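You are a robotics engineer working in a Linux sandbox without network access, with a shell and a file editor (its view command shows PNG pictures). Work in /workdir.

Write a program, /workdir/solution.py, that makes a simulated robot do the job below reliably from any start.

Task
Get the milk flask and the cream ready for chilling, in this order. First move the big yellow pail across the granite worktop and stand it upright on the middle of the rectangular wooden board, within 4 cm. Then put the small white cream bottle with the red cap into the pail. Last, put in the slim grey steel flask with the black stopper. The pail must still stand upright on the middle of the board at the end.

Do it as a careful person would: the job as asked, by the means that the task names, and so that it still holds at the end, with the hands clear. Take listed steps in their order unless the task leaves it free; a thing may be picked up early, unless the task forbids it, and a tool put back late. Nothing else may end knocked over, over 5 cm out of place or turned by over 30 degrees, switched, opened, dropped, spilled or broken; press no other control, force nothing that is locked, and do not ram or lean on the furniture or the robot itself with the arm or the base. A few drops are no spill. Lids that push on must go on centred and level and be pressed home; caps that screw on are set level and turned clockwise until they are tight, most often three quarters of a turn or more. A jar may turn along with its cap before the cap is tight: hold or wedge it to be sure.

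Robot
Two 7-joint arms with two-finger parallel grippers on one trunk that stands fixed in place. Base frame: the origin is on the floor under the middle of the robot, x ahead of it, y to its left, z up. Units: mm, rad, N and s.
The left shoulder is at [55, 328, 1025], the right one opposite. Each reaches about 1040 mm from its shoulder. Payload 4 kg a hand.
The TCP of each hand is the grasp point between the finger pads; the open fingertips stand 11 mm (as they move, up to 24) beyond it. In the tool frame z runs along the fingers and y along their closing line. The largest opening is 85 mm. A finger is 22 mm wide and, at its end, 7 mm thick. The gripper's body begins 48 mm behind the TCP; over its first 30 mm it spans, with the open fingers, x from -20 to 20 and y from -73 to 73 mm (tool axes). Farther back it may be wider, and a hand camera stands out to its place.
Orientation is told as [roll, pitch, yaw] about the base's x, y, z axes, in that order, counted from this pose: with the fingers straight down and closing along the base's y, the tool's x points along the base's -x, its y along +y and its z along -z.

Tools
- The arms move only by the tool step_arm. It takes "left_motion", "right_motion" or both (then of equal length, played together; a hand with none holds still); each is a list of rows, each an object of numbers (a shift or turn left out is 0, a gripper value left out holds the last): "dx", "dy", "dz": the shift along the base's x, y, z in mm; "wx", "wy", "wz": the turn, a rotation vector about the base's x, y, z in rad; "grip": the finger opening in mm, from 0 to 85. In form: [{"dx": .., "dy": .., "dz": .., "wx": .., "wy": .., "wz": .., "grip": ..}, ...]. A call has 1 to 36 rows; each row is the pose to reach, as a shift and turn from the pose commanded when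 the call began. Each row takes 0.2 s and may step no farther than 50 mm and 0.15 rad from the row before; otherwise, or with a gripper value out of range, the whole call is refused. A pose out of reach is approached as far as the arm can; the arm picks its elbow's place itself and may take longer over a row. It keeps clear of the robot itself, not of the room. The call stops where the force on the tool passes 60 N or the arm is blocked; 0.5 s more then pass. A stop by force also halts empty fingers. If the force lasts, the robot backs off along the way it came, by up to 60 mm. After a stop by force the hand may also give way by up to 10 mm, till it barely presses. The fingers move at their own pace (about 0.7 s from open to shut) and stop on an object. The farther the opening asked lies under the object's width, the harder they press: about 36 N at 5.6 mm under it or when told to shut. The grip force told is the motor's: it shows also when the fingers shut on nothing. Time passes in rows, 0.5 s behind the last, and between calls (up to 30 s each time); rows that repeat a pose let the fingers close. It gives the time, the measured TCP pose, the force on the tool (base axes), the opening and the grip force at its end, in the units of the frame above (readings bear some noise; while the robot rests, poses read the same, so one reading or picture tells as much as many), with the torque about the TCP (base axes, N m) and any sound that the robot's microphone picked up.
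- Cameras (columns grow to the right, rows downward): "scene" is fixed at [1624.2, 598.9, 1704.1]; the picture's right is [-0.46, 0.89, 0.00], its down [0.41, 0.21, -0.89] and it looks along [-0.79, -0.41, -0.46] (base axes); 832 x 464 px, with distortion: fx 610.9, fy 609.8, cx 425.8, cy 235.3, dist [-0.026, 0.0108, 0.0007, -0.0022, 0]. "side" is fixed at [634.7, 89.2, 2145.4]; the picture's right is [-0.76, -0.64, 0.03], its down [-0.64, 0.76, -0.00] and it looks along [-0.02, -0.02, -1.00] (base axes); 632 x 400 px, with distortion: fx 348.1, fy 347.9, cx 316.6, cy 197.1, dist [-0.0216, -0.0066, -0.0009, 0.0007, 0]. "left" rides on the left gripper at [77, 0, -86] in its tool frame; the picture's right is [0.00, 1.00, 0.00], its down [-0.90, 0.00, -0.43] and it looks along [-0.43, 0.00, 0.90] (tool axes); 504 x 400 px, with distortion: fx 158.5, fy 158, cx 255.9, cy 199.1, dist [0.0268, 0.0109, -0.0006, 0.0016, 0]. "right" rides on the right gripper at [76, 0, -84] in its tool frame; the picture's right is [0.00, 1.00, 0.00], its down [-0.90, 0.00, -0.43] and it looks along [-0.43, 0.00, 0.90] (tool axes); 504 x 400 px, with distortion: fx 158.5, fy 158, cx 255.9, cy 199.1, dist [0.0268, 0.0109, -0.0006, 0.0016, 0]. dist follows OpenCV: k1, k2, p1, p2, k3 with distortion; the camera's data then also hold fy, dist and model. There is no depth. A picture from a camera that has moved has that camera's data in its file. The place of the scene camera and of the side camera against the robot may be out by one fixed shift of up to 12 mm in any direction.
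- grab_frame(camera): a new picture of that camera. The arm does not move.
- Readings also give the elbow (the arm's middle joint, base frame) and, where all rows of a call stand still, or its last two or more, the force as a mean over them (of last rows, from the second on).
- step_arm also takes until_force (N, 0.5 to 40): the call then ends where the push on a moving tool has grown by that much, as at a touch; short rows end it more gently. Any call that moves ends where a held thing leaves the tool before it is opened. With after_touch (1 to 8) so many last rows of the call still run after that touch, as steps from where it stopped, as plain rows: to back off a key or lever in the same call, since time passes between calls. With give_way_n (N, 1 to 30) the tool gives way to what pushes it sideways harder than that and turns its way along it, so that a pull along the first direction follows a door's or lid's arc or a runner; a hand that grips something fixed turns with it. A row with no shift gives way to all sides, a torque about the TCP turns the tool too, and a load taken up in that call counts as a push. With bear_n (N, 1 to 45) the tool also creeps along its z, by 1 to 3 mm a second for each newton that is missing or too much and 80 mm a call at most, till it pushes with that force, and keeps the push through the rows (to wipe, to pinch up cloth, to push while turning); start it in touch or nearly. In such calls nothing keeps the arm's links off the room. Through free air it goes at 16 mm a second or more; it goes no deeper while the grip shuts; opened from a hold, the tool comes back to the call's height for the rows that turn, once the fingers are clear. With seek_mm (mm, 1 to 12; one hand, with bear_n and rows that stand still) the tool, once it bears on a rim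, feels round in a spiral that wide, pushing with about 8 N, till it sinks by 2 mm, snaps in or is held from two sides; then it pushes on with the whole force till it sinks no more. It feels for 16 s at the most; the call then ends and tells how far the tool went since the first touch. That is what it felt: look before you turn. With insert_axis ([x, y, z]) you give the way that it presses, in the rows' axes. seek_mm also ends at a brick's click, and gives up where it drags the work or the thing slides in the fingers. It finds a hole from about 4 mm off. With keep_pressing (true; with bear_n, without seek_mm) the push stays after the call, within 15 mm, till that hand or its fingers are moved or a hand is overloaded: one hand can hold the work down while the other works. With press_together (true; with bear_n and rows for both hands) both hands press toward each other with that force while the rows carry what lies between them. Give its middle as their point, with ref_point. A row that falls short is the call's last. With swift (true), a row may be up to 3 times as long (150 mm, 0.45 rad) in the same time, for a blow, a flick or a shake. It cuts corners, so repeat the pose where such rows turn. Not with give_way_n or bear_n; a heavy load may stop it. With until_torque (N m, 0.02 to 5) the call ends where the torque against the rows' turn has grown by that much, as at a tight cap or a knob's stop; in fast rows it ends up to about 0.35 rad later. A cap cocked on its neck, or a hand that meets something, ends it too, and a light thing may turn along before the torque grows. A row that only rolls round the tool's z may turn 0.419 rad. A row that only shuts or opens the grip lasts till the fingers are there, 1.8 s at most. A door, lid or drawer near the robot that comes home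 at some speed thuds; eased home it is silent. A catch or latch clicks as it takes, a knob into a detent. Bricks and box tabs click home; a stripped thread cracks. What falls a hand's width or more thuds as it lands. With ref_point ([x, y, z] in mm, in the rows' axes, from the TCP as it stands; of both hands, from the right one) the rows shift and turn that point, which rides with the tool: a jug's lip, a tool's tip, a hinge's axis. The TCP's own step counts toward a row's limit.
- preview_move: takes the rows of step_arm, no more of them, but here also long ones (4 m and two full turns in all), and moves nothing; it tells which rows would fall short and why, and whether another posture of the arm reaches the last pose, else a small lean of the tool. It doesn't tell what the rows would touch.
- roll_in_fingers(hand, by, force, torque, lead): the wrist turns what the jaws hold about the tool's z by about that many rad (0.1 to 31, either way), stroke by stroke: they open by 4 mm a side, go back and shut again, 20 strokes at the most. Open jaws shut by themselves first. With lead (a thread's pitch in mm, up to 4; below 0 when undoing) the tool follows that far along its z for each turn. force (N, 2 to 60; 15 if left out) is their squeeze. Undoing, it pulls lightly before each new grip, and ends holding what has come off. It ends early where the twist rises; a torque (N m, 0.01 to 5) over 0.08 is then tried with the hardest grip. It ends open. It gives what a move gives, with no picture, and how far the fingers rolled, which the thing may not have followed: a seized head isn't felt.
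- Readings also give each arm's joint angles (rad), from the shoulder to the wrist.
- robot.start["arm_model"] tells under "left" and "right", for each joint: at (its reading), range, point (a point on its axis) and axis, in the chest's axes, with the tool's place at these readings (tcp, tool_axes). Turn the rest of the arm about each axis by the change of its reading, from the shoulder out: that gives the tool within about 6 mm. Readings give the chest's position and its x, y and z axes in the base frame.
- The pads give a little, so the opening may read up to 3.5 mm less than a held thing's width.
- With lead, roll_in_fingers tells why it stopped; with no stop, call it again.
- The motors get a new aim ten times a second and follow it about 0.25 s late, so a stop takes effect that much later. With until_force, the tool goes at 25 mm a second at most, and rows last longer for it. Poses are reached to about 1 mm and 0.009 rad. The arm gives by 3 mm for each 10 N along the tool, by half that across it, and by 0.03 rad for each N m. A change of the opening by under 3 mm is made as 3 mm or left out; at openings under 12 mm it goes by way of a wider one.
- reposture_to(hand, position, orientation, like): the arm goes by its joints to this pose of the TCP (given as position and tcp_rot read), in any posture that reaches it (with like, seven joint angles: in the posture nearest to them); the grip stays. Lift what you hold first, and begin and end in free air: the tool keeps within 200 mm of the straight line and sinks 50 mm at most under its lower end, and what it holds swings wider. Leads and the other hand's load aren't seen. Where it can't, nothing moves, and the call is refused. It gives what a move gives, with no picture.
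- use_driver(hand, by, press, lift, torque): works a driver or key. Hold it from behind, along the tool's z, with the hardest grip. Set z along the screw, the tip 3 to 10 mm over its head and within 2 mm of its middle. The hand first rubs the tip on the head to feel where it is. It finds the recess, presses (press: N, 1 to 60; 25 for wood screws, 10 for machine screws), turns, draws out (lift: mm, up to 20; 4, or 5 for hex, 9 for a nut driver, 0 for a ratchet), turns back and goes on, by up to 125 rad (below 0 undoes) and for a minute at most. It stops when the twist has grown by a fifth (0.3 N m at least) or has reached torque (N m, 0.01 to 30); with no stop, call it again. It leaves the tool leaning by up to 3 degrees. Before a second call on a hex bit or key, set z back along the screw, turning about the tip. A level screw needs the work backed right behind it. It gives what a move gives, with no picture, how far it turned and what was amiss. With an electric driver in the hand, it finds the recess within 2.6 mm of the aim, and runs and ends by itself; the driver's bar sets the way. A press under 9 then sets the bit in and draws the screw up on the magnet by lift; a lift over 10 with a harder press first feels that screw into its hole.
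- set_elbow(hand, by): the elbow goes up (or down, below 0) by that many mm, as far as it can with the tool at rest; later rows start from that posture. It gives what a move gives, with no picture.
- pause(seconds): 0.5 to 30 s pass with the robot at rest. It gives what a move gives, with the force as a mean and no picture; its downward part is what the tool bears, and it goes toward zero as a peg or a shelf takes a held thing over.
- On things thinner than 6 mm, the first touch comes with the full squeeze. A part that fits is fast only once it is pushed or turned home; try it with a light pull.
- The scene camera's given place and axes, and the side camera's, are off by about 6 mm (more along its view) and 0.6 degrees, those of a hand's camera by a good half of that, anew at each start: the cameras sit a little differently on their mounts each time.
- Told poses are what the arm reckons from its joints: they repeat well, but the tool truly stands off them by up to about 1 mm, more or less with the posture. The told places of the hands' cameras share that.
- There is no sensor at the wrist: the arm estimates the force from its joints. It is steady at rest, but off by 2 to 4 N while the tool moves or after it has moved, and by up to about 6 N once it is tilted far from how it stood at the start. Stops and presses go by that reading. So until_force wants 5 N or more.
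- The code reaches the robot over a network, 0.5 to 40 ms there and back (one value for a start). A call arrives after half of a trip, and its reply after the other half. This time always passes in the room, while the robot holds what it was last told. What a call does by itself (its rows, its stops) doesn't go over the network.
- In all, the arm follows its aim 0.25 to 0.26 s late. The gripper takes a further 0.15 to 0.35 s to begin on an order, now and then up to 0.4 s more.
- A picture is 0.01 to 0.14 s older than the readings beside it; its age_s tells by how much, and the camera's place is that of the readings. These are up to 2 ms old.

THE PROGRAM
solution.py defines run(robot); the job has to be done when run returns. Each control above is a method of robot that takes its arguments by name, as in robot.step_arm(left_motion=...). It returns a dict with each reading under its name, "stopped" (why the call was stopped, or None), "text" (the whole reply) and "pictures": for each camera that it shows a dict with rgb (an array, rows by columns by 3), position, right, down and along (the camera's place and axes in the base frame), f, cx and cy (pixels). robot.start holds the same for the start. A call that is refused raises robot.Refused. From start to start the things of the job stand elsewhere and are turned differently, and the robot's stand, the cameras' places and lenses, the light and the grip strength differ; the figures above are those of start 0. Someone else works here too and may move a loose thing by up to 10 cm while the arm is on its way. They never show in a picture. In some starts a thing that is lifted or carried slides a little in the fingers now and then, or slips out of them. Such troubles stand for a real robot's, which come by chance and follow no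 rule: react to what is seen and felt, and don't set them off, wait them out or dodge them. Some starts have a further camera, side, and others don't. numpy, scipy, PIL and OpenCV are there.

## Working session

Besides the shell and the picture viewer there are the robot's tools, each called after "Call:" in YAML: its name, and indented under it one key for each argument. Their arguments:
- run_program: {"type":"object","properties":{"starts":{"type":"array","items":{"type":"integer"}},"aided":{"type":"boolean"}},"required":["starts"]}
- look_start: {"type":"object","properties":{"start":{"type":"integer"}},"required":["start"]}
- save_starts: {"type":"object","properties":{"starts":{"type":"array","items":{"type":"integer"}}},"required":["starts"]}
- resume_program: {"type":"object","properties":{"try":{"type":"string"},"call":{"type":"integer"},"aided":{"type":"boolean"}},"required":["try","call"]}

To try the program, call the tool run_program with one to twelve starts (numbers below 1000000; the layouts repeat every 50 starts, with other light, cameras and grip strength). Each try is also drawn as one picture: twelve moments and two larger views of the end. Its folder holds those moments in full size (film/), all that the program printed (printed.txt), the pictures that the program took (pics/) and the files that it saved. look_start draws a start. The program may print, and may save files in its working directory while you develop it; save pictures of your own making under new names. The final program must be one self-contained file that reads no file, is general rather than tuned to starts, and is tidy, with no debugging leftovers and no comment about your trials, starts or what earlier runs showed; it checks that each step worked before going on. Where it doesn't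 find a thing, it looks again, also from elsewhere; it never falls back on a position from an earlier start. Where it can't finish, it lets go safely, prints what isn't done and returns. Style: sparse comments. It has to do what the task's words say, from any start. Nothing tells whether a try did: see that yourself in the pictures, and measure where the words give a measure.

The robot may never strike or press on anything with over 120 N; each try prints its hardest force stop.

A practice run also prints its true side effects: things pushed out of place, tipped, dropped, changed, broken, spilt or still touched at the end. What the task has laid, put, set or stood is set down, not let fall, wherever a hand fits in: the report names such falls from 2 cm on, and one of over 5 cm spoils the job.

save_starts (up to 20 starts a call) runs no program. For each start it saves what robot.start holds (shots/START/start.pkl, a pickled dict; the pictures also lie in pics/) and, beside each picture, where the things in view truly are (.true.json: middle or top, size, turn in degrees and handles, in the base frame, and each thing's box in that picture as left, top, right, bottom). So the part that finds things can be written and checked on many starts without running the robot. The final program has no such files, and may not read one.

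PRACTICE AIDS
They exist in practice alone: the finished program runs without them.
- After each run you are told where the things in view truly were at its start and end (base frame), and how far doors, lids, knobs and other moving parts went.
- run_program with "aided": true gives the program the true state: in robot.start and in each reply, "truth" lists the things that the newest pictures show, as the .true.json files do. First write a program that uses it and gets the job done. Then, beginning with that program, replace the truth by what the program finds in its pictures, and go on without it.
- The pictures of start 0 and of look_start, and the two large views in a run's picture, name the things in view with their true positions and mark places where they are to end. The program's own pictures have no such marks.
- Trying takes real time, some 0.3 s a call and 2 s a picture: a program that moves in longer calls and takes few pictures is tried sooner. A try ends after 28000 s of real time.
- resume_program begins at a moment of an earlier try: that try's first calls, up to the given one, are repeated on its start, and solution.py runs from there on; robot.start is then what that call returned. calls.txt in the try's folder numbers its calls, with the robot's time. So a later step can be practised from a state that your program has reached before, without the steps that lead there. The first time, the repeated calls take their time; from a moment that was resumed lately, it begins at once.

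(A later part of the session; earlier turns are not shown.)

Call:
run_program:
  starts: [500,501,502,503,504,505,506,507,508,509,510,511]

```text
start 500: the program ran to its end; ended at 254 s after 131 calls; force stops 0; side effects: none; picture: runs/035_start500/film.png
truly, at the start (base frame, mm): bucket middle [627.0, 311.0, 1032.0], turned -140.0 degrees; wooden board middle [810.0, 81.0, 908.0], turned 40.0 degrees; cream bottle middle [721.0, -206.0, 984.0], turned 29.0 degrees; pail top [627.0, 311.0, 904.0], turned -140.0 degrees; steel flask middle [809.0, -292.0, 1017.0], turned 40.0 degrees; bucket handle middle [541.0, 413.0, 1138.0], turned to 93.0 degrees (shut 93.0, open -93.0); oven temperature knob middle [376.0, -417.0, 792.0], turned to 0.0 degrees (shut 0.0, open 255.0); oven timer knob middle [478.0, -331.0, 792.0], turned to 0.0 degrees (shut 0.0, open 240.0); black scarf middle [233.0, 624.0, 946.0], its own corners [[237.0, 806.0, 903.0], [110.0, 648.0, 846.0], [234.0, 502.0, 851.0], [401.0, 593.0, 906.0]], 46% lying open; lid middle [721.0, -206.0, 1063.0], turned 29.0 degrees; oven function knob middle [270.0, -506.0, 792.0], turned to 0.0 degrees (shut 0.0, open 120.0); bombilla straw middle [682.0, 585.0, 990.0], turned 62.0 degrees; steel flask stopper middle [809.0, -292.0, 1127.0], turned 40.0 degrees
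truly, at the end (base frame, mm): bucket middle [804.0, 84.0, 1048.0], turned -152.0 degrees; wooden board middle [810.0, 81.0, 908.0], turned 40.0 degrees; cream bottle middle [846.0, 55.0, 1004.0], turned 48.0 degrees; pail top [804.0, 84.0, 920.0], turned -152.0 degrees; steel flask middle [808.0, 137.0, 1037.0], turned 75.0 degrees; bucket handle middle [743.0, 201.0, 1154.0], turned to 93.0 degrees (shut 93.0, open -93.0); steel flask stopper middle [808.0, 137.0, 1147.0], turned 75.0 degrees
truly, parts that move: bucket handle turns from 93 (shut) to -93 (open) degrees: 93 at the start, 93 to 93 on the way, 93 at the end; oven temperature knob turns from 0 (shut) to 255 (open) degrees: 0 at the start, 0 to 0 on the way, 0 at the end; oven timer knob turns from 0 (shut) to 240 (open) degrees: 0 at the start, 0 to 0 on the way, 0 at the end; oven function knob turns from 0 (shut) to 120 (open) degrees: 0 at the start, 0 to 0 on the way, 0 at the end; kettle switch turns from 0 (shut) to 14 (open) degrees: 0 at the start, 0 to 0 on the way, 0 at the end; kettle lid turns from 0 (shut) to 82 (open) degrees: -0 at the start, -0 to -0 on the way, -0 at the end
Looking again: the pail has moved.
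Done: the pail stands on the board with the cream and the flask in it.

start 501: the program ran to its end; ended at 217 s after 115 calls; force stops 0; side effects: none; picture: runs/035_start501/film.png
truly, at the start (base frame, mm): bucket middle [573.0, 358.0, 1032.0], turned -136.0 degrees; wooden board middle [782.0, 170.0, 908.0], turned -136.0 degrees; cream bottle middle [725.0, -222.0, 984.0], turned -167.0 degrees; pail top [573.0, 358.0, 904.0], turned -136.0 degrees; steel flask middle [847.0, -430.0, 1017.0], turned -60.0 degrees; bucket handle middle [481.0, 453.0, 1138.0], turned to 93.0 degrees (shut 93.0, open -93.0); oven temperature knob middle [372.0, -386.0, 792.0], turned to 0.0 degrees (shut 0.0, open 255.0); oven timer knob middle [469.0, -292.0, 792.0], turned to 0.0 degrees (shut 0.0, open 240.0); lid middle [725.0, -222.0, 1063.0], turned -167.0 degrees; oven function knob middle [273.0, -481.0, 792.0], turned to 0.0 degrees (shut 0.0, open 120.0); black scarf middle [159.0, 644.0, 946.0], its own corners [[150.0, 825.0, 903.0], [34.0, 659.0, 846.0], [168.0, 522.0, 851.0], [328.0, 624.0, 906.0]], 46% lying open; bombilla straw middle [610.0, 635.0, 990.0], turned 66.0 degrees; steel mate cup middle [614.0, 655.0, 945.0], turned -136.0 degrees
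truly, at the end (base frame, mm): bucket middle [787.0, 169.0, 1048.0], turned -160.0 degrees; wooden board middle [782.0, 170.0, 908.0], turned -136.0 degrees; cream bottle middle [823.0, 127.0, 1004.0], turned -143.0 degrees; pail top [787.0, 169.0, 920.0], turned -160.0 degrees; steel flask middle [787.0, 212.0, 1037.0], turned -16.0 degrees; bucket handle middle [742.0, 294.0, 1154.0], turned to 93.0 degrees (shut 93.0, open -93.0); steel flask stopper middle [787.0, 212.0, 1147.0], turned -16.0 degrees
truly, parts that move: bucket handle turns from 93 (shut) to -93 (open) degrees: 93 at the start, 93 to 93 on the way, 93 at the end; oven temperature knob turns from 0 (shut) to 255 (open) degrees: 0 at the start, 0 to 0 on the way, 0 at the end; oven timer knob turns from 0 (shut) to 240 (open) degrees: 0 at the start, 0 to 0 on the way, 0 at the end; oven function knob turns from 0 (shut) to 120 (open) degrees: 0 at the start, 0 to 0 on the way, 0 at the end; kettle lid turns from 0 (shut) to 82 (open) degrees: -0 at the start, -0 to -0 on the way, -0 at the end; kettle switch turns from 0 (shut) to 14 (open) degrees: 0 at the start, 0 to 0 on the way, 0 at the end
Done: the pail stands on the board with the cream and the flask in it.

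start 502: the program ran to its end; ended at 278 s after 151 calls; force stops 0; side effects: none; picture: runs/035_start502/film.png
truly, at the start (base frame, mm): bucket middle [612.0, 382.0, 1032.0], turned 144.0 degrees; wooden board middle [851.0, 230.0, 908.0], turned -129.0 degrees; cream bottle middle [830.0, -72.0, 984.0], turned 107.0 degrees; pail top [612.0, 382.0, 904.0], turned 144.0 degrees; steel flask middle [936.0, -309.0, 1017.0], turned 164.0 degrees; bucket handle middle [689.0, 489.0, 1138.0], turned to 93.0 degrees (shut 93.0, open -93.0); oven temperature knob middle [510.0, -371.0, 792.0], turned to 0.0 degrees (shut 0.0, open 255.0); oven function knob middle [423.0, -478.0, 792.0], turned to 0.0 degrees (shut 0.0, open 120.0); black scarf middle [176.0, 625.0, 946.0], its own corners [[145.0, 804.0, 903.0], [50.0, 626.0, 846.0], [199.0, 506.0, 851.0], [346.0, 626.0, 906.0]], 46% lying open; oven timer knob middle [595.0, -267.0, 792.0], turned to 0.0 degrees (shut 0.0, open 240.0); front left burner knob middle [337.0, -584.0, 792.0], turned to 0.0 degrees (shut 0.0, open 180.0)
truly, at the end (base frame, mm): bucket middle [846.0, 227.0, 1048.0], turned 114.0 degrees; wooden board middle [851.0, 230.0, 908.0], turned -129.0 degrees; cream bottle middle [862.0, 182.0, 1004.0], turned 109.0 degrees; pail top [846.0, 227.0, 920.0], turned 114.0 degrees; steel flask middle [879.0, 263.0, 1037.0], turned -145.0 degrees; steel flask stopper middle [879.0, 263.0, 1147.0], turned -145.0 degrees
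truly, parts that move: bucket handle turns from 93 (shut) to -93 (open) degrees: 93 at the start, 93 to 93 on the way, 93 at the end; oven temperature knob turns from 0 (shut) to 255 (open) degrees: 0 at the start, 0 to 0 on the way, 0 at the end; oven function knob turns from 0 (shut) to 120 (open) degrees: 0 at the start, 0 to 0 on the way, 0 at the end; oven timer knob turns from 0 (shut) to 240 (open) degrees: 0 at the start, 0 to 0 on the way, 0 at the end; front left burner knob turns from 0 (shut) to 180 (open) degrees: 0 at the start, 0 to 0 on the way, 0 at the end; kettle lid turns from 0 (shut) to 82 (open) degrees: -0 at the start, -0 to -0 on the way, -0 at the end; kettle switch turns from 0 (shut) to 14 (open) degrees: 0 at the start, 0 to 0 on the way, 0 at the end
Done: the pail stands on the board with the cream and the flask in it.

start 503: the program ran to its end; ended at 272 s after 149 calls; force stops 0; side effects: none; picture: runs/035_start503/film.png
truly, at the start (base frame, mm): bucket middle [629.0, 394.0, 1032.0], turned 130.0 degrees; wooden board middle [911.0, 247.0, 908.0], turned 45.0 degrees; cream bottle middle [801.0, -143.0, 984.0], turned -23.0 degrees; pail top [629.0, 394.0, 904.0], turned 130.0 degrees; steel flask middle [962.0, -271.0, 1017.0], turned 165.0 degrees; oven function knob middle [456.0, -429.0, 792.0], turned to 0.0 degrees (shut 0.0, open 120.0); oven temperature knob middle [542.0, -320.0, 792.0], turned to 0.0 degrees (shut 0.0, open 255.0); bucket handle middle [731.0, 479.0, 1138.0], turned to 93.0 degrees (shut 93.0, open -93.0); front left burner knob middle [372.0, -535.0, 792.0], turned to 0.0 degrees (shut 0.0, open 180.0); black scarf middle [191.0, 671.0, 946.0], its own corners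 [[158.0, 849.0, 903.0], [66.0, 669.0, 846.0], [217.0, 552.0, 851.0], [362.0, 674.0, 906.0]], 46% lying open; back left burner knob middle [323.0, -598.0, 792.0], turned to 0.0 degrees (shut 0.0, open 180.0); oven timer knob middle [625.0, -215.0, 792.0], turned to 0.0 degrees (shut 0.0, open 240.0)
truly, at the end (base frame, mm): bucket middle [897.0, 249.0, 1048.0], turned 101.0 degrees; wooden board middle [911.0, 247.0, 908.0], turned 45.0 degrees; cream bottle middle [924.0, 212.0, 1004.0], turned -6.0 degrees; pail top [897.0, 249.0, 920.0], turned 101.0 degrees; steel flask middle [921.0, 291.0, 1037.0], turned -139.0 degrees
truly, parts that move: oven function knob turns from 0 (shut) to 120 (open) degrees: 0 at the start, 0 to 0 on the way, 0 at the end; oven temperature knob turns from 0 (shut) to 255 (open) degrees: 0 at the start, 0 to 0 on the way, 0 at the end; bucket handle turns from 93 (shut) to -93 (open) degrees: 93 at the start, 93 to 93 on the way, 93 at the end; front left burner knob turns from 0 (shut) to 180 (open) degrees: 0 at the start, 0 to 0 on the way, 0 at the end; back left burner knob turns from 0 (shut) to 180 (open) degrees: 0 at the start, 0 to 0 on the way, 0 at the end; oven timer knob turns from 0 (shut) to 240 (open) degrees: 0 at the start, 0 to 0 on the way, 0 at the end; kettle lid turns from 0 (shut) to 82 (open) degrees: -0 at the start, -0 to -0 on the way, -0 at the end; kettle switch turns from 0 (shut) to 14 (open) degrees: 0 at the start, 0 to 0 on the way, 0 at the end
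Done: the pail stands on the board with the cream and the flask in it.

start 504: the program ran to its end; ended at 285 s after 151 calls; force stops 0; side effects: none; picture: runs/035_start504/film.png
truly, at the start (base frame, mm): bucket middle [673.0, 362.0, 1032.0], turned -133.0 degrees; wooden board middle [894.0, 153.0, 908.0], turned -43.0 degrees; cream bottle middle [840.0, -63.0, 984.0], turned 145.0 degrees; pail top [673.0, 362.0, 904.0], turned -133.0 degrees; steel flask middle [903.0, -262.0, 1017.0], turned 134.0 degrees; bucket handle middle [576.0, 453.0, 1138.0], turned to 93.0 degrees (shut 93.0, open -93.0); oven temperature knob middle [512.0, -390.0, 792.0], turned to 0.0 degrees (shut 0.0, open 255.0); black scarf middle [245.0, 626.0, 946.0], its own corners [[226.0, 807.0, 903.0], [120.0, 635.0, 846.0], [260.0, 505.0, 851.0], [415.0, 615.0, 906.0]], 46% lying open; oven function knob middle [417.0, -491.0, 792.0], turned to 0.0 degrees (shut 0.0, open 120.0); oven timer knob middle [603.0, -292.0, 792.0], turned to 0.0 degrees (shut 0.0, open 240.0); front left burner knob middle [325.0, -591.0, 792.0], turned to 0.0 degrees (shut 0.0, open 180.0)
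truly, at the end (base frame, mm): bucket middle [879.0, 156.0, 1048.0], turned -163.0 degrees; wooden board middle [894.0, 153.0, 908.0], turned -43.0 degrees; cream bottle middle [923.0, 186.0, 1004.0], turned 167.0 degrees; pail top [879.0, 156.0, 920.0], turned -163.0 degrees; steel flask middle [894.0, 108.0, 1037.0], turned 151.0 degrees; bucket handle middle [840.0, 283.0, 1154.0], turned to 93.0 degrees (shut 93.0, open -93.0)
truly, parts that move: bucket handle turns from 93 (shut) to -93 (open) degrees: 93 at the start, 93 to 93 on the way, 93 at the end; oven temperature knob turns from 0 (shut) to 255 (open) degrees: 0 at the start, 0 to 0 on the way, 0 at the end; oven function knob turns from 0 (shut) to 120 (open) degrees: 0 at the start, 0 to 0 on the way, 0 at the end; oven timer knob turns from 0 (shut) to 240 (open) degrees: 0 at the start, 0 to 0 on the way, 0 at the end; front left burner knob turns from 0 (shut) to 180 (open) degrees: 0 at the start, 0 to 0 on the way, 0 at the end; kettle switch turns from 0 (shut) to 14 (open) degrees: 0 at the start, 0 to 0 on the way, 0 at the end; kettle lid turns from 0 (shut) to 82 (open) degrees: -0 at the start, -0 to -0 on the way, -0 at the end
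Done: the pail stands on the board with the cream and the flask in it.

start 505: the program ran to its end; ended at 270 s after 150 calls; force stops 0; side effects: none; picture: runs/035_start505/film.png
truly, at the start (base frame, mm): bucket middle [617.0, 419.0, 1032.0], turned 50.0 degrees; wooden board middle [854.0, 218.0, 908.0], turned 137.0 degrees; cream bottle middle [799.0, -186.0, 984.0], turned -32.0 degrees; pail top [617.0, 419.0, 904.0], turned 50.0 degrees; steel flask middle [882.0, -286.0, 1017.0], turned -90.0 degrees; bucket handle middle [719.0, 333.0, 1138.0], turned to 93.0 degrees (shut 93.0, open -93.0); oven function knob middle [392.0, -430.0, 792.0], turned to 0.0 degrees (shut 0.0, open 120.0); oven temperature knob middle [482.0, -326.0, 792.0], turned to 0.0 degrees (shut 0.0, open 255.0); front left burner knob middle [302.0, -533.0, 792.0], turned to 0.0 degrees (shut 0.0, open 180.0); oven timer knob middle [571.0, -225.0, 792.0], turned to 0.0 degrees (shut 0.0, open 240.0); black scarf middle [183.0, 681.0, 946.0], its own corners [[158.0, 861.0, 903.0], [57.0, 686.0, 846.0], [202.0, 561.0, 851.0], [353.0, 676.0, 906.0]], 46% lying open; back left burner knob middle [250.0, -593.0, 792.0], turned to 0.0 degrees (shut 0.0, open 180.0)
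truly, at the end (base frame, mm): bucket middle [852.0, 219.0, 1048.0], turned 48.0 degrees; wooden board middle [854.0, 218.0, 908.0], turned 137.0 degrees; cream bottle middle [887.0, 180.0, 1004.0], turned -18.0 degrees; steel flask middle [842.0, 250.0, 1037.0], turned -40.0 degrees; steel flask stopper middle [842.0, 250.0, 1147.0], turned -40.0 degrees
truly, parts that move: bucket handle turns from 93 (shut) to -93 (open) degrees: 93 at the start, 93 to 93 on the way, 93 at the end; oven function knob turns from 0 (shut) to 120 (open) degrees: 0 at the start, 0 to 0 on the way, 0 at the end; oven temperature knob turns from 0 (shut) to 255 (open) degrees: 0 at the start, 0 to 0 on the way, 0 at the end; front left burner knob turns from 0 (shut) to 180 (open) degrees: 0 at the start, 0 to 0 on the way, 0 at the end; oven timer knob turns from 0 (shut) to 240 (open) degrees: 0 at the start, 0 to 0 on the way, 0 at the end; back left burner knob turns from 0 (shut) to 180 (open) degrees: 0 at the start, 0 to 0 on the way, 0 at the end; kettle switch turns from 0 (shut) to 14 (open) degrees: 0 at the start, 0 to 0 on the way, 0 at the end; kettle lid turns from 0 (shut) to 82 (open) degrees: -0 at the start, -0 to -0 on the way, -0 at the end
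Done: the pail stands on the board with the cream and the flask in it.

start 506: the program ran to its end; ended at 280 s after 151 calls; force stops 0; side effects: none; picture: runs/035_start506/film.png
truly, at the start (base frame, mm): bucket middle [635.0, 366.0, 1032.0], turned -122.0 degrees; wooden board middle [884.0, 249.0, 908.0], turned -129.0 degrees; cream bottle middle [802.0, -79.0, 984.0], turned -60.0 degrees; pail top [635.0, 366.0, 904.0], turned -122.0 degrees; steel flask middle [969.0, -174.0, 1017.0], turned 141.0 degrees; bucket handle middle [522.0, 436.0, 1138.0], turned to 93.0 degrees (shut 93.0, open -93.0); oven function knob middle [462.0, -462.0, 792.0], turned to 0.0 degrees (shut 0.0, open 120.0); oven temperature knob middle [548.0, -354.0, 792.0], turned to 0.0 degrees (shut 0.0, open 255.0); black scarf middle [207.0, 640.0, 946.0], its own corners [[175.0, 819.0, 903.0], [81.0, 639.0, 846.0], [231.0, 521.0, 851.0], [377.0, 642.0, 906.0]], 46% lying open; front left burner knob middle [377.0, -568.0, 792.0], turned to 0.0 degrees (shut 0.0, open 180.0); oven timer knob middle [632.0, -249.0, 792.0], turned to 0.0 degrees (shut 0.0, open 240.0)
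truly, at the end (base frame, mm): bucket middle [882.0, 248.0, 1048.0], turned -141.0 degrees; wooden board middle [884.0, 249.0, 908.0], turned -129.0 degrees; cream bottle middle [919.0, 290.0, 1004.0], turned -21.0 degrees; pail top [882.0, 248.0, 920.0], turned -141.0 degrees; steel flask middle [910.0, 204.0, 1037.0], turned 165.0 degrees; bucket handle middle [798.0, 351.0, 1154.0], turned to 93.0 degrees (shut 93.0, open -93.0)
truly, parts that move: bucket handle turns from 93 (shut) to -93 (open) degrees: 93 at the start, 93 to 93 on the way, 93 at the end; oven function knob turns from 0 (shut) to 120 (open) degrees: 0 at the start, 0 to 0 on the way, 0 at the end; oven temperature knob turns from 0 (shut) to 255 (open) degrees: 0 at the start, 0 to 0 on the way, 0 at the end; front left burner knob turns from 0 (shut) to 180 (open) degrees: 0 at the start, 0 to 0 on the way, 0 at the end; oven timer knob turns from 0 (shut) to 240 (open) degrees: 0 at the start, 0 to 0 on the way, 0 at the end; kettle switch turns from 0 (shut) to 14 (open) degrees: 0 at the start, 0 to 0 on the way, 0 at the end; kettle lid turns from 0 (shut) to 82 (open) degrees: -0 at the start, -0 to -0 on the way, -0 at the end
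Done: the pail stands on the board with the cream and the flask in it.

start 507: the program ran to its end; ended at 244 s after 131 calls; force stops 0; side effects: none; picture: runs/035_start507/film.png
truly, at the start (base frame, mm): bucket middle [595.0, 360.0, 1032.0], turned -134.0 degrees; wooden board middle [811.0, 180.0, 908.0], turned -134.0 degrees; cream bottle middle [750.0, -125.0, 984.0], turned -126.0 degrees; pail top [595.0, 360.0, 904.0], turned -134.0 degrees; steel flask middle [674.0, -194.0, 1017.0], turned 111.0 degrees; bucket handle middle [500.0, 451.0, 1138.0], turned to 93.0 degrees (shut 93.0, open -93.0); steel flask stopper middle [674.0, -194.0, 1127.0], turned 111.0 degrees; oven temperature knob middle [422.0, -391.0, 792.0], turned to 0.0 degrees (shut 0.0, open 255.0); oven timer knob middle [515.0, -294.0, 792.0], turned to 0.0 degrees (shut 0.0, open 240.0); oven function knob middle [327.0, -490.0, 792.0], turned to 0.0 degrees (shut 0.0, open 120.0); black scarf middle [171.0, 630.0, 946.0], its own corners [[155.0, 811.0, 903.0], [46.0, 640.0, 846.0], [185.0, 509.0, 851.0], [341.0, 616.0, 906.0]], 46% lying open; bombilla straw middle [621.0, 638.0, 990.0], turned 68.0 degrees; lid middle [750.0, -125.0, 1063.0], turned -126.0 degrees; front left burner knob middle [232.0, -588.0, 792.0], turned to 0.0 degrees (shut 0.0, open 180.0)
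truly, at the end (base frame, mm): bucket middle [809.0, 178.0, 1048.0], turned -138.0 degrees; wooden board middle [811.0, 180.0, 908.0], turned -134.0 degrees; cream bottle middle [853.0, 209.0, 1004.0], turned -71.0 degrees; pail top [809.0, 178.0, 920.0], turned -138.0 degrees; steel flask middle [825.0, 130.0, 1037.0], turned 125.0 degrees; bucket handle middle [721.0, 277.0, 1154.0], turned to 93.0 degrees (shut 93.0, open -93.0); steel flask stopper middle [825.0, 130.0, 1147.0], turned 125.0 degrees
truly, parts that move: bucket handle turns from 93 (shut) to -93 (open) degrees: 93 at the start, 93 to 93 on the way, 93 at the end; oven temperature knob turns from 0 (shut) to 255 (open) degrees: 0 at the start, 0 to 0 on the way, 0 at the end; oven timer knob turns from 0 (shut) to 240 (open) degrees: 0 at the start, 0 to 0 on the way, 0 at the end; oven function knob turns from 0 (shut) to 120 (open) degrees: 0 at the start, 0 to 0 on the way, 0 at the end; front left burner knob turns from 0 (shut) to 180 (open) degrees: 0 at the start, 0 to 0 on the way, 0 at the end; kettle lid turns from 0 (shut) to 82 (open) degrees: -0 at the start, -0 to -0 on the way, -0 at the end; kettle switch turns from 0 (shut) to 14 (open) degrees: 0 at the start, 0 to 0 on the way, 0 at the end
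Looking again: the pail has moved.
Done: the pail stands on the board with the cream and the flask in it.

start 508: the program ran to its end; ended at 301 s after 162 calls; force stops 0; side effects: none; picture: runs/035_start508/film.png
truly, at the start (base frame, mm): bucket middle [657.0, 330.0, 1032.0], turned -139.0 degrees; wooden board middle [819.0, 111.0, 908.0], turned -136.0 degrees; cream bottle middle [799.0, -247.0, 984.0], turned 23.0 degrees; pail top [657.0, 330.0, 904.0], turned -139.0 degrees; steel flask middle [830.0, -368.0, 1017.0], turned -157.0 degrees; bucket handle middle [571.0, 430.0, 1138.0], turned to 93.0 degrees (shut 93.0, open -93.0); oven temperature knob middle [416.0, -401.0, 792.0], turned to 0.0 degrees (shut 0.0, open 255.0); oven timer knob middle [517.0, -314.0, 792.0], turned to 0.0 degrees (shut 0.0, open 240.0); black scarf middle [260.0, 638.0, 946.0], its own corners [[261.0, 820.0, 903.0], [136.0, 660.0, 846.0], [262.0, 516.0, 851.0], [428.0, 609.0, 906.0]], 46% lying open; oven function knob middle [312.0, -492.0, 792.0], turned to 0.0 degrees (shut 0.0, open 120.0); lid middle [799.0, -247.0, 1063.0], turned 23.0 degrees; front left burner knob middle [209.0, -581.0, 792.0], turned to 0.0 degrees (shut 0.0, open 180.0)
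truly, at the end (base frame, mm): bucket middle [817.0, 107.0, 1048.0], turned -157.0 degrees; wooden board middle [819.0, 111.0, 908.0], turned -136.0 degrees; cream bottle middle [851.0, 66.0, 1004.0], turned 52.0 degrees; pail top [817.0, 107.0, 920.0], turned -157.0 degrees; steel flask middle [832.0, 149.0, 1037.0], turned -122.0 degrees; bucket handle middle [766.0, 230.0, 1154.0], turned to 93.0 degrees (shut 93.0, open -93.0); steel flask stopper middle [832.0, 149.0, 1147.0], turned -122.0 degrees
truly, parts that move: bucket handle turns from 93 (shut) to -93 (open) degrees: 93 at the start, 93 to 93 on the way, 93 at the end; oven temperature knob turns from 0 (shut) to 255 (open) degrees: 0 at the start, 0 to 0 on the way, 0 at the end; oven timer knob turns from 0 (shut) to 240 (open) degrees: 0 at the start, 0 to 0 on the way, 0 at the end; oven function knob turns from 0 (shut) to 120 (open) degrees: 0 at the start, 0 to 0 on the way, 0 at the end; front left burner knob turns from 0 (shut) to 180 (open) degrees: 0 at the start, 0 to 0 on the way, 0 at the end; kettle switch turns from 0 (shut) to 14 (open) degrees: 0 at the start, 0 to 0 on the way, 0 at the end; kettle lid turns from 0 (shut) to 82 (open) degrees: -0 at the start, -0 to -0 on the way, -0 at the end
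Looking again: the pail has moved.
Done: the pail stands on the board with the cream and the flask in it.

start 509: the program ran to its end; ended at 228 s after 115 calls; force stops 0; side effects: none; picture: runs/035_start509/film.png
truly, at the start (base frame, mm): bucket middle [648.0, 252.0, 1032.0], turned -50.0 degrees; wooden board middle [885.0, 79.0, 908.0], turned -141.0 degrees; cream bottle middle [676.0, -269.0, 984.0], turned 12.0 degrees; pail top [648.0, 252.0, 904.0], turned -50.0 degrees; steel flask middle [810.0, -273.0, 1017.0], turned -124.0 degrees; bucket handle middle [547.0, 166.0, 1138.0], turned to 93.0 degrees (shut 93.0, open -93.0); lid middle [676.0, -269.0, 1063.0], turned 12.0 degrees; black scarf middle [307.0, 606.0, 946.0], its own corners [[314.0, 787.0, 903.0], [184.0, 632.0, 846.0], [305.0, 484.0, 851.0], [474.0, 571.0, 906.0]], 46% lying open; oven temperature knob middle [428.0, -438.0, 792.0], turned to 0.0 degrees (shut 0.0, open 255.0); oven timer knob middle [532.0, -354.0, 792.0], turned to 0.0 degrees (shut 0.0, open 240.0); oven function knob middle [321.0, -525.0, 792.0], turned to 0.0 degrees (shut 0.0, open 120.0); steel flask stopper middle [810.0, -273.0, 1127.0], turned -124.0 degrees; linen cloth middle [428.0, 717.0, 915.0], its own corners [[341.0, 1094.0, 901.0], [86.0, 805.0, 901.0], [469.0, 327.0, 901.0], [755.0, 568.0, 905.0]], 73% lying open
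truly, at the end (base frame, mm): bucket middle [870.0, 87.0, 1048.0], turned -51.0 degrees; wooden board middle [885.0, 79.0, 908.0], turned -141.0 degrees; cream bottle middle [897.0, 37.0, 1004.0], turned 31.0 degrees; pail top [870.0, 87.0, 920.0], turned -51.0 degrees; steel flask middle [883.0, 129.0, 1037.0], turned -93.0 degrees
truly, parts that move: bucket handle turns from 93 (shut) to -93 (open) degrees: 93 at the start, 93 to 93 on the way, 93 at the end; oven temperature knob turns from 0 (shut) to 255 (open) degrees: 0 at the start, 0 to 0 on the way, 0 at the end; oven timer knob turns from 0 (shut) to 240 (open) degrees: 0 at the start, 0 to 0 on the way, 0 at the end; oven function knob turns from 0 (shut) to 120 (open) degrees: 0 at the start, 0 to 0 on the way, 0 at the end; kettle switch turns from 0 (shut) to 14 (open) degrees: 0 at the start, 0 to 0 on the way, 0 at the end; kettle lid turns from 0 (shut) to 82 (open) degrees: -0 at the start, -0 to -0 on the way, -0 at the end
Done: the pail stands on the board with the cream and the flask in it.

start 510: the program ran to its end; ended at 302 s after 169 calls; force stops 0; side effects: none; picture: runs/035_start510/film.png
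truly, at the start (base frame, mm): bucket middle [628.0, 436.0, 1032.0], turned -130.0 degrees; wooden board middle [854.0, 270.0, 908.0], turned -130.0 degrees; cream bottle middle [711.0, -116.0, 984.0], turned -94.0 degrees; pail top [628.0, 436.0, 904.0], turned -130.0 degrees; steel flask middle [910.0, -173.0, 1017.0], turned 145.0 degrees; bucket handle middle [527.0, 523.0, 1138.0], turned to 93.0 degrees (shut 93.0, open -93.0); oven function knob middle [409.0, -428.0, 792.0], turned to 0.0 degrees (shut 0.0, open 120.0); oven temperature knob middle [499.0, -323.0, 792.0], turned to 0.0 degrees (shut 0.0, open 255.0); front left burner knob middle [321.0, -531.0, 792.0], turned to 0.0 degrees (shut 0.0, open 180.0); lid middle [711.0, -116.0, 1063.0], turned -94.0 degrees; oven timer knob middle [586.0, -221.0, 792.0], turned to 0.0 degrees (shut 0.0, open 240.0); black scarf middle [188.0, 681.0, 946.0], its own corners [[162.0, 861.0, 903.0], [63.0, 684.0, 846.0], [209.0, 561.0, 851.0], [359.0, 678.0, 906.0]], 46% lying open; back left burner knob middle [269.0, -592.0, 792.0], turned to 0.0 degrees (shut 0.0, open 180.0)
truly, at the end (base frame, mm): bucket middle [853.0, 273.0, 1048.0], turned -152.0 degrees; wooden board middle [854.0, 270.0, 908.0], turned -131.0 degrees; cream bottle middle [887.0, 231.0, 1004.0], turned -74.0 degrees; pail top [853.0, 273.0, 920.0], turned -152.0 degrees; steel flask middle [879.0, 314.0, 1037.0], turned -163.0 degrees; bucket handle middle [790.0, 389.0, 1154.0], turned to 93.0 degrees (shut 93.0, open -93.0); steel flask stopper middle [879.0, 314.0, 1147.0], turned -163.0 degrees
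truly, parts that move: bucket handle turns from 93 (shut) to -93 (open) degrees: 93 at the start, 93 to 93 on the way, 93 at the end; oven function knob turns from 0 (shut) to 120 (open) degrees: 0 at the start, 0 to 0 on the way, 0 at the end; oven temperature knob turns from 0 (shut) to 255 (open) degrees: 0 at the start, 0 to 0 on the way, 0 at the end; front left burner knob turns from 0 (shut) to 180 (open) degrees: 0 at the start, 0 to 0 on the way, 0 at the end; oven timer knob turns from 0 (shut) to 240 (open) degrees: 0 at the start, 0 to 0 on the way, 0 at the end; back left burner knob turns from 0 (shut) to 180 (open) degrees: 0 at the start, 0 to 0 on the way, 0 at the end; kettle switch turns from 0 (shut) to 14 (open) degrees: 0 at the start, 0 to 0 on the way, 0 at the end; kettle lid turns from 0 (shut) to 82 (open) degrees: -0 at the start, -0 to -0 on the way, -0 at the end
Looking again: the load slipped out of the left hand.
Done: the pail stands on the board with the cream and the flask in it.

start 511: the program ran to its end; ended at 236 s after 115 calls; force stops 0; side effects: none; picture: runs/035_start511/film.png
truly, at the start (base frame, mm): bucket middle [636.0, 302.0, 1032.0], turned -41.0 degrees; wooden board middle [872.0, 135.0, 908.0], turned -134.0 degrees; cream bottle middle [787.0, -108.0, 984.0], turned 149.0 degrees; steel flask middle [775.0, -288.0, 1017.0], turned 78.0 degrees; bucket handle middle [549.0, 202.0, 1138.0], turned to 93.0 degrees (shut 93.0, open -93.0); black scarf middle [236.0, 591.0, 946.0], its own corners [[222.0, 772.0, 903.0], [111.0, 603.0, 846.0], [249.0, 470.0, 851.0], [406.0, 576.0, 906.0]], 46% lying open; oven temperature knob middle [478.0, -432.0, 792.0], turned to 0.0 degrees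 (shut 0.0, open 255.0); oven function knob middle [381.0, -530.0, 792.0], turned to 0.0 degrees (shut 0.0, open 120.0); oven timer knob middle [572.0, -336.0, 792.0], turned to 0.0 degrees (shut 0.0, open 240.0); steel flask stopper middle [775.0, -288.0, 1127.0], turned 78.0 degrees; linen cloth middle [344.0, 715.0, 915.0], its own corners [[214.0, 1079.0, 901.0], [-6.0, 763.0, 901.0], [430.0, 332.0, 901.0], [686.0, 606.0, 905.0]], 73% lying open; bombilla straw middle [687.0, 595.0, 990.0], turned 68.0 degrees; spectacles middle [318.0, 809.0, 982.0], turned -160.0 degrees
truly, at the end (base frame, mm): bucket middle [870.0, 139.0, 1048.0], turned -42.0 degrees; wooden board middle [872.0, 135.0, 908.0], turned -134.0 degrees; cream bottle middle [897.0, 91.0, 1004.0], turned 158.0 degrees; pail top [870.0, 139.0, 920.0], turned -42.0 degrees; steel flask middle [905.0, 169.0, 1037.0], turned 114.0 degrees
truly, parts that move: bucket handle turns from 93 (shut) to -93 (open) degrees: 93 at the start, 93 to 93 on the way, 93 at the end; oven temperature knob turns from 0 (shut) to 255 (open) degrees: 0 at the start, 0 to 0 on the way, 0 at the end; oven function knob turns from 0 (shut) to 120 (open) degrees: 0 at the start, 0 to 0 on the way, 0 at the end; oven timer knob turns from 0 (shut) to 240 (open) degrees: 0 at the start, 0 to 0 on the way, 0 at the end; kettle switch turns from 0 (shut) to 14 (open) degrees: 0 at the start, 0 to 0 on the way, 0 at the end; kettle lid turns from 0 (shut) to 82 (open) degrees: -0 at the start, -0 to -0 on the way, -0 at the end
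Done: the pail stands on the board with the cream and the flask in it.
```

View /workdir/runs/035_start510/film.png

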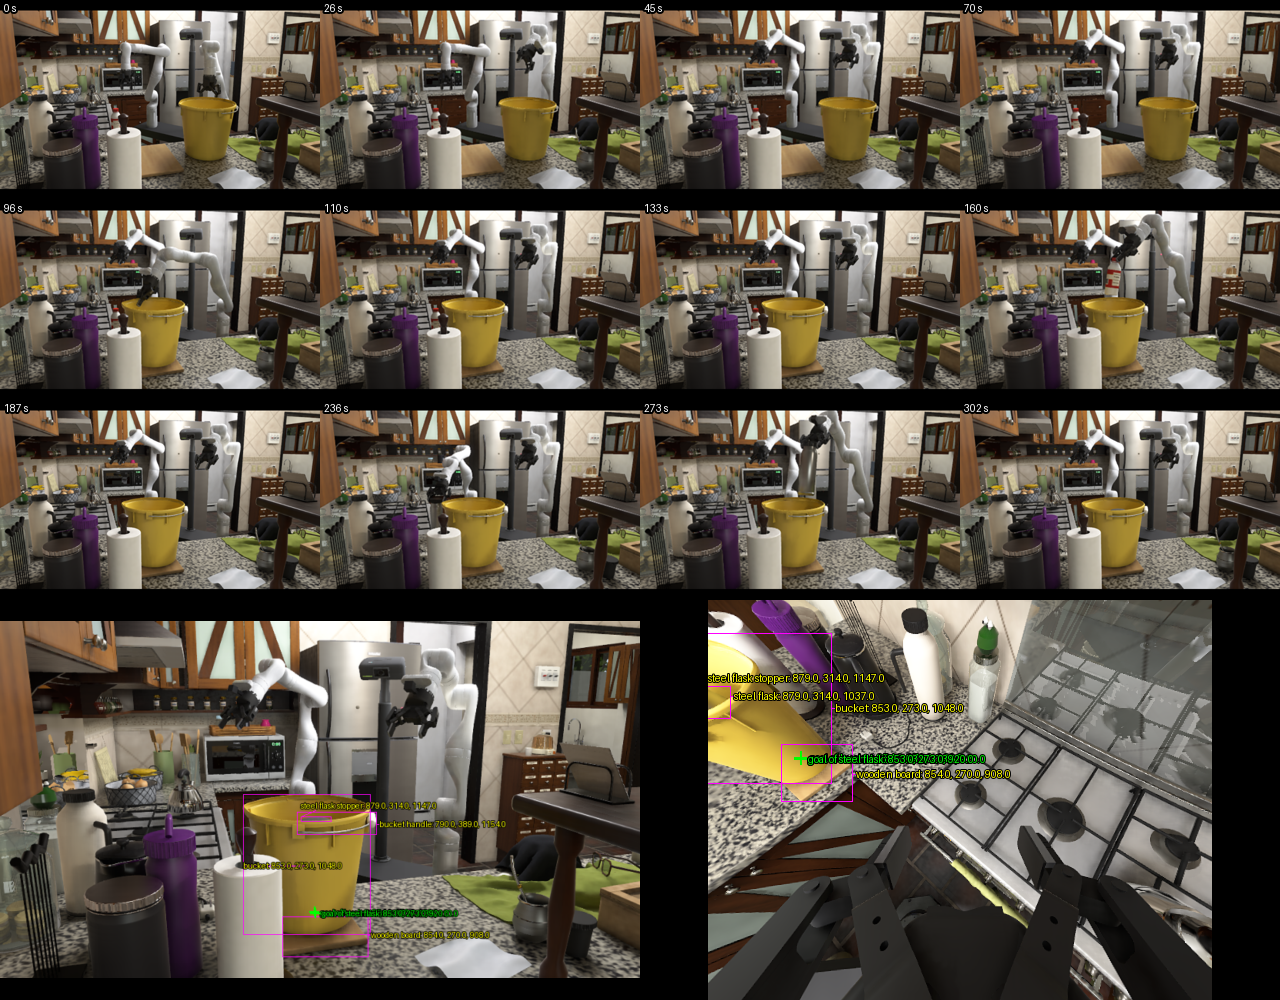

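```bash
cd /workdir; grep -n "#\|print(" solution.py | cut -c1-150; grep -n "open(\|imwrite\|pickle\|truth\|sleep" solution.py; sed -n 60,112p runs/035_start510/calls.txt | tr '\n' ';'; ls runs/035_start510/pics | tr '\n' ' '
```

```text
44:    grip_lead: float  # how far beyond the TCP the cap is held
108:# ---------------------------------------------------------------- clearance and reach
257:# ---------------------------------------------------------------- planning
509:            corners.insert(3, np.add(corners[2], corners[3]) / 2)  # so that the roll does not take a short cut
523:    sag: float  # how far the hanging pail turns in the pads
540:RIM_GRIPS = ((0.87, 18.0, 0.19), (0.79, 15.0, 0.21), (0.70, 11.0, 0.26))  # pitch, depth, sag
571:# ---------------------------------------------------------------- seeing
599:        raw = 3 + self.colour * (1 + 0.8 * fullness ** 13)  # the camera compresses highlights
647:        pixels = np.array([[point.pt] for point in points]) - 0.25  # SIFT's pixel grid is offset
758:        shown = shown * (span(feet, pail) > PAIL_FOOT)  # in the pail everything is tinted
922:    # Under the pail little more than a corner shows, which a board turned a quarter round it fits too.
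1056:# ---------------------------------------------------------------- the arms
1069:        self.trail = [self.pose]  # the poses passed since the fingers last moved
1206:# ---------------------------------------------------------------- the job
1219:        self.fallen = False  # a bottle is in the pail but was not seen standing
1335:        lift = PAIL_LIFT / 2 if FLASK in self.stowed else PAIL_LIFT  # a full pail would hang too crooked
1385:                self.feet[bottle] = carry.goal  # it may have dropped in; the next survey tells
1503:                print(f"Going on with the {arm.name} camera as told: {trouble}.")
1508:                    print("Done: the pail stands on the board with the cream and the flask in it.")
1512:                print(f"Looking again: {trouble}.")
1517:        print("Not done:", "; ".join(self.undone() or ["the result could not be checked"]) + ".")
60 113.8 s step_arm;61 113.9 s grab_frame;62 116.6 s step_arm;63 116.6 s grab_frame;64 118.4 s step_arm;65 118.4 s grab_frame;66 120.0 s step_arm;67 120.0 s grab_frame;68 121.6 s step_arm;69 123.6 s step_arm;70 125.1 s pause;71 126.7 s step_arm;72 129.4 s step_arm;73 132.9 s step_arm;74 132.9 s grab_frame;75 133.0 s grab_frame;76 133.1 s grab_frame;77 133.2 s grab_frame;78 140.2 s step_arm;79 143.8 s step_arm;80 143.8 s grab_frame;81 145.8 s step_arm;82 145.8 s grab_frame;83 147.6 s step_arm;84 147.6 s grab_frame;85 149.2 s step_arm;86 149.2 s grab_frame;87 151.6 s step_arm;88 153.5 s step_arm;89 160.0 s step_arm;90 160.0 s grab_frame;91 160.2 s grab_frame;92 160.2 s grab_frame;93 160.3 s grab_frame;94 172.8 s step_arm;95 175.1 s step_arm;96 176.8 s step_arm;97 180.3 s step_arm;98 181.7 s step_arm;99 185.0 s step_arm;100 187.1 s reposture_to;101 187.1 s grab_frame;102 187.2 s grab_frame;103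 187.3 s grab_frame;104 187.4 s grab_frame;105 191.2 s step_arm;106 191.3 s grab_frame;107 193.4 s step_arm;108 200.5 s step_arm;109 200.5 s grab_frame;110 202.4 s step_arm;111 202.5 s grab_frame;112 204.5 s step_arm;000_left.json 000_left.png 000_right.json 000_right.png 000_scene.json 000_scene.png 000_side.json 000_side.png 001_left.json 001_left.png 005_left.json 005_left.png 007_left.json 007_left.png 013_left.json 013_left.png 016_left.json 016_left.png 018_left.json 018_left.png 019_right.json 019_right.png 023_right.json 023_right.png 026_right.json 026_right.png 031_right.json 031_right.png 034_right.json 034_right.png 036_right.json 036_right.png 037_scene.json 037_scene.png 038_right.json 038_right.png 039_left.json 039_left.png 040_side.json 040_side.png 043_left.json 043_left.png 048_left.json 048_left.png 051_left.json 051_left.png 053_left.json 053_left.png 058_scene.json 058_scene.png 059_right.json 059_right.png 060_left.json 060_left.png 061_side.json 061_side.png 069_scene.json 069_scene.png 070_right.json 070_right.png 071_left.json 071_left.png 072_side.json 072_side.png 076_left.json 076_left.png 079_left.json 079_left.png 081_left.json 081_left.png 083_left.json 083_left.png 092_scene.json 092_scene.png 093_right.json 093_right.png 094_left.json 094_left.png 095_side.json 095_side.png 099_left.json 099_left.png 101_left.json 101_left.png 103_left.json 103_left.png 106_left.json 106_left.png 111_scene.json 111_scene.png 112_right.json 112_right.png 113_left.json 113_left.png 114_side.json 114_side.png 124_scene.json 124_scene.png 125_right.json 125_right.png 126_left.json 126_left.png 127_side.json 127_side.png 129_left.json 129_left.png 133_left.json 133_left.png 135_left.json 135_left.png 138_right.json 138_right.png 140_right.json 140_right.png 145_right.json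 145_right.png 147_right.json 147_right.png 149_right.json 149_right.png 152_right.json 152_right.png 162_scene.json 162_scene.png 163_right.json 163_right.png 164_left.json 164_left.png 165_side.json 165_side.png 167_left.json 167_left.png 172_left.json 172_left.png 174_left.json 174_left.png 176_left.json 176_left.png 178_left.json 178_left.png 183_scene.json 183_scene.png 184_right.json 184_right.png 185_left.json 185_left.png 186_side.json 186_side.png 193_scene.json 193_scene.png 194_right.json 194_right.png 195_left.json 195_left.png 196_side.json 196_side.png 198_left.json 198_left.png 
```

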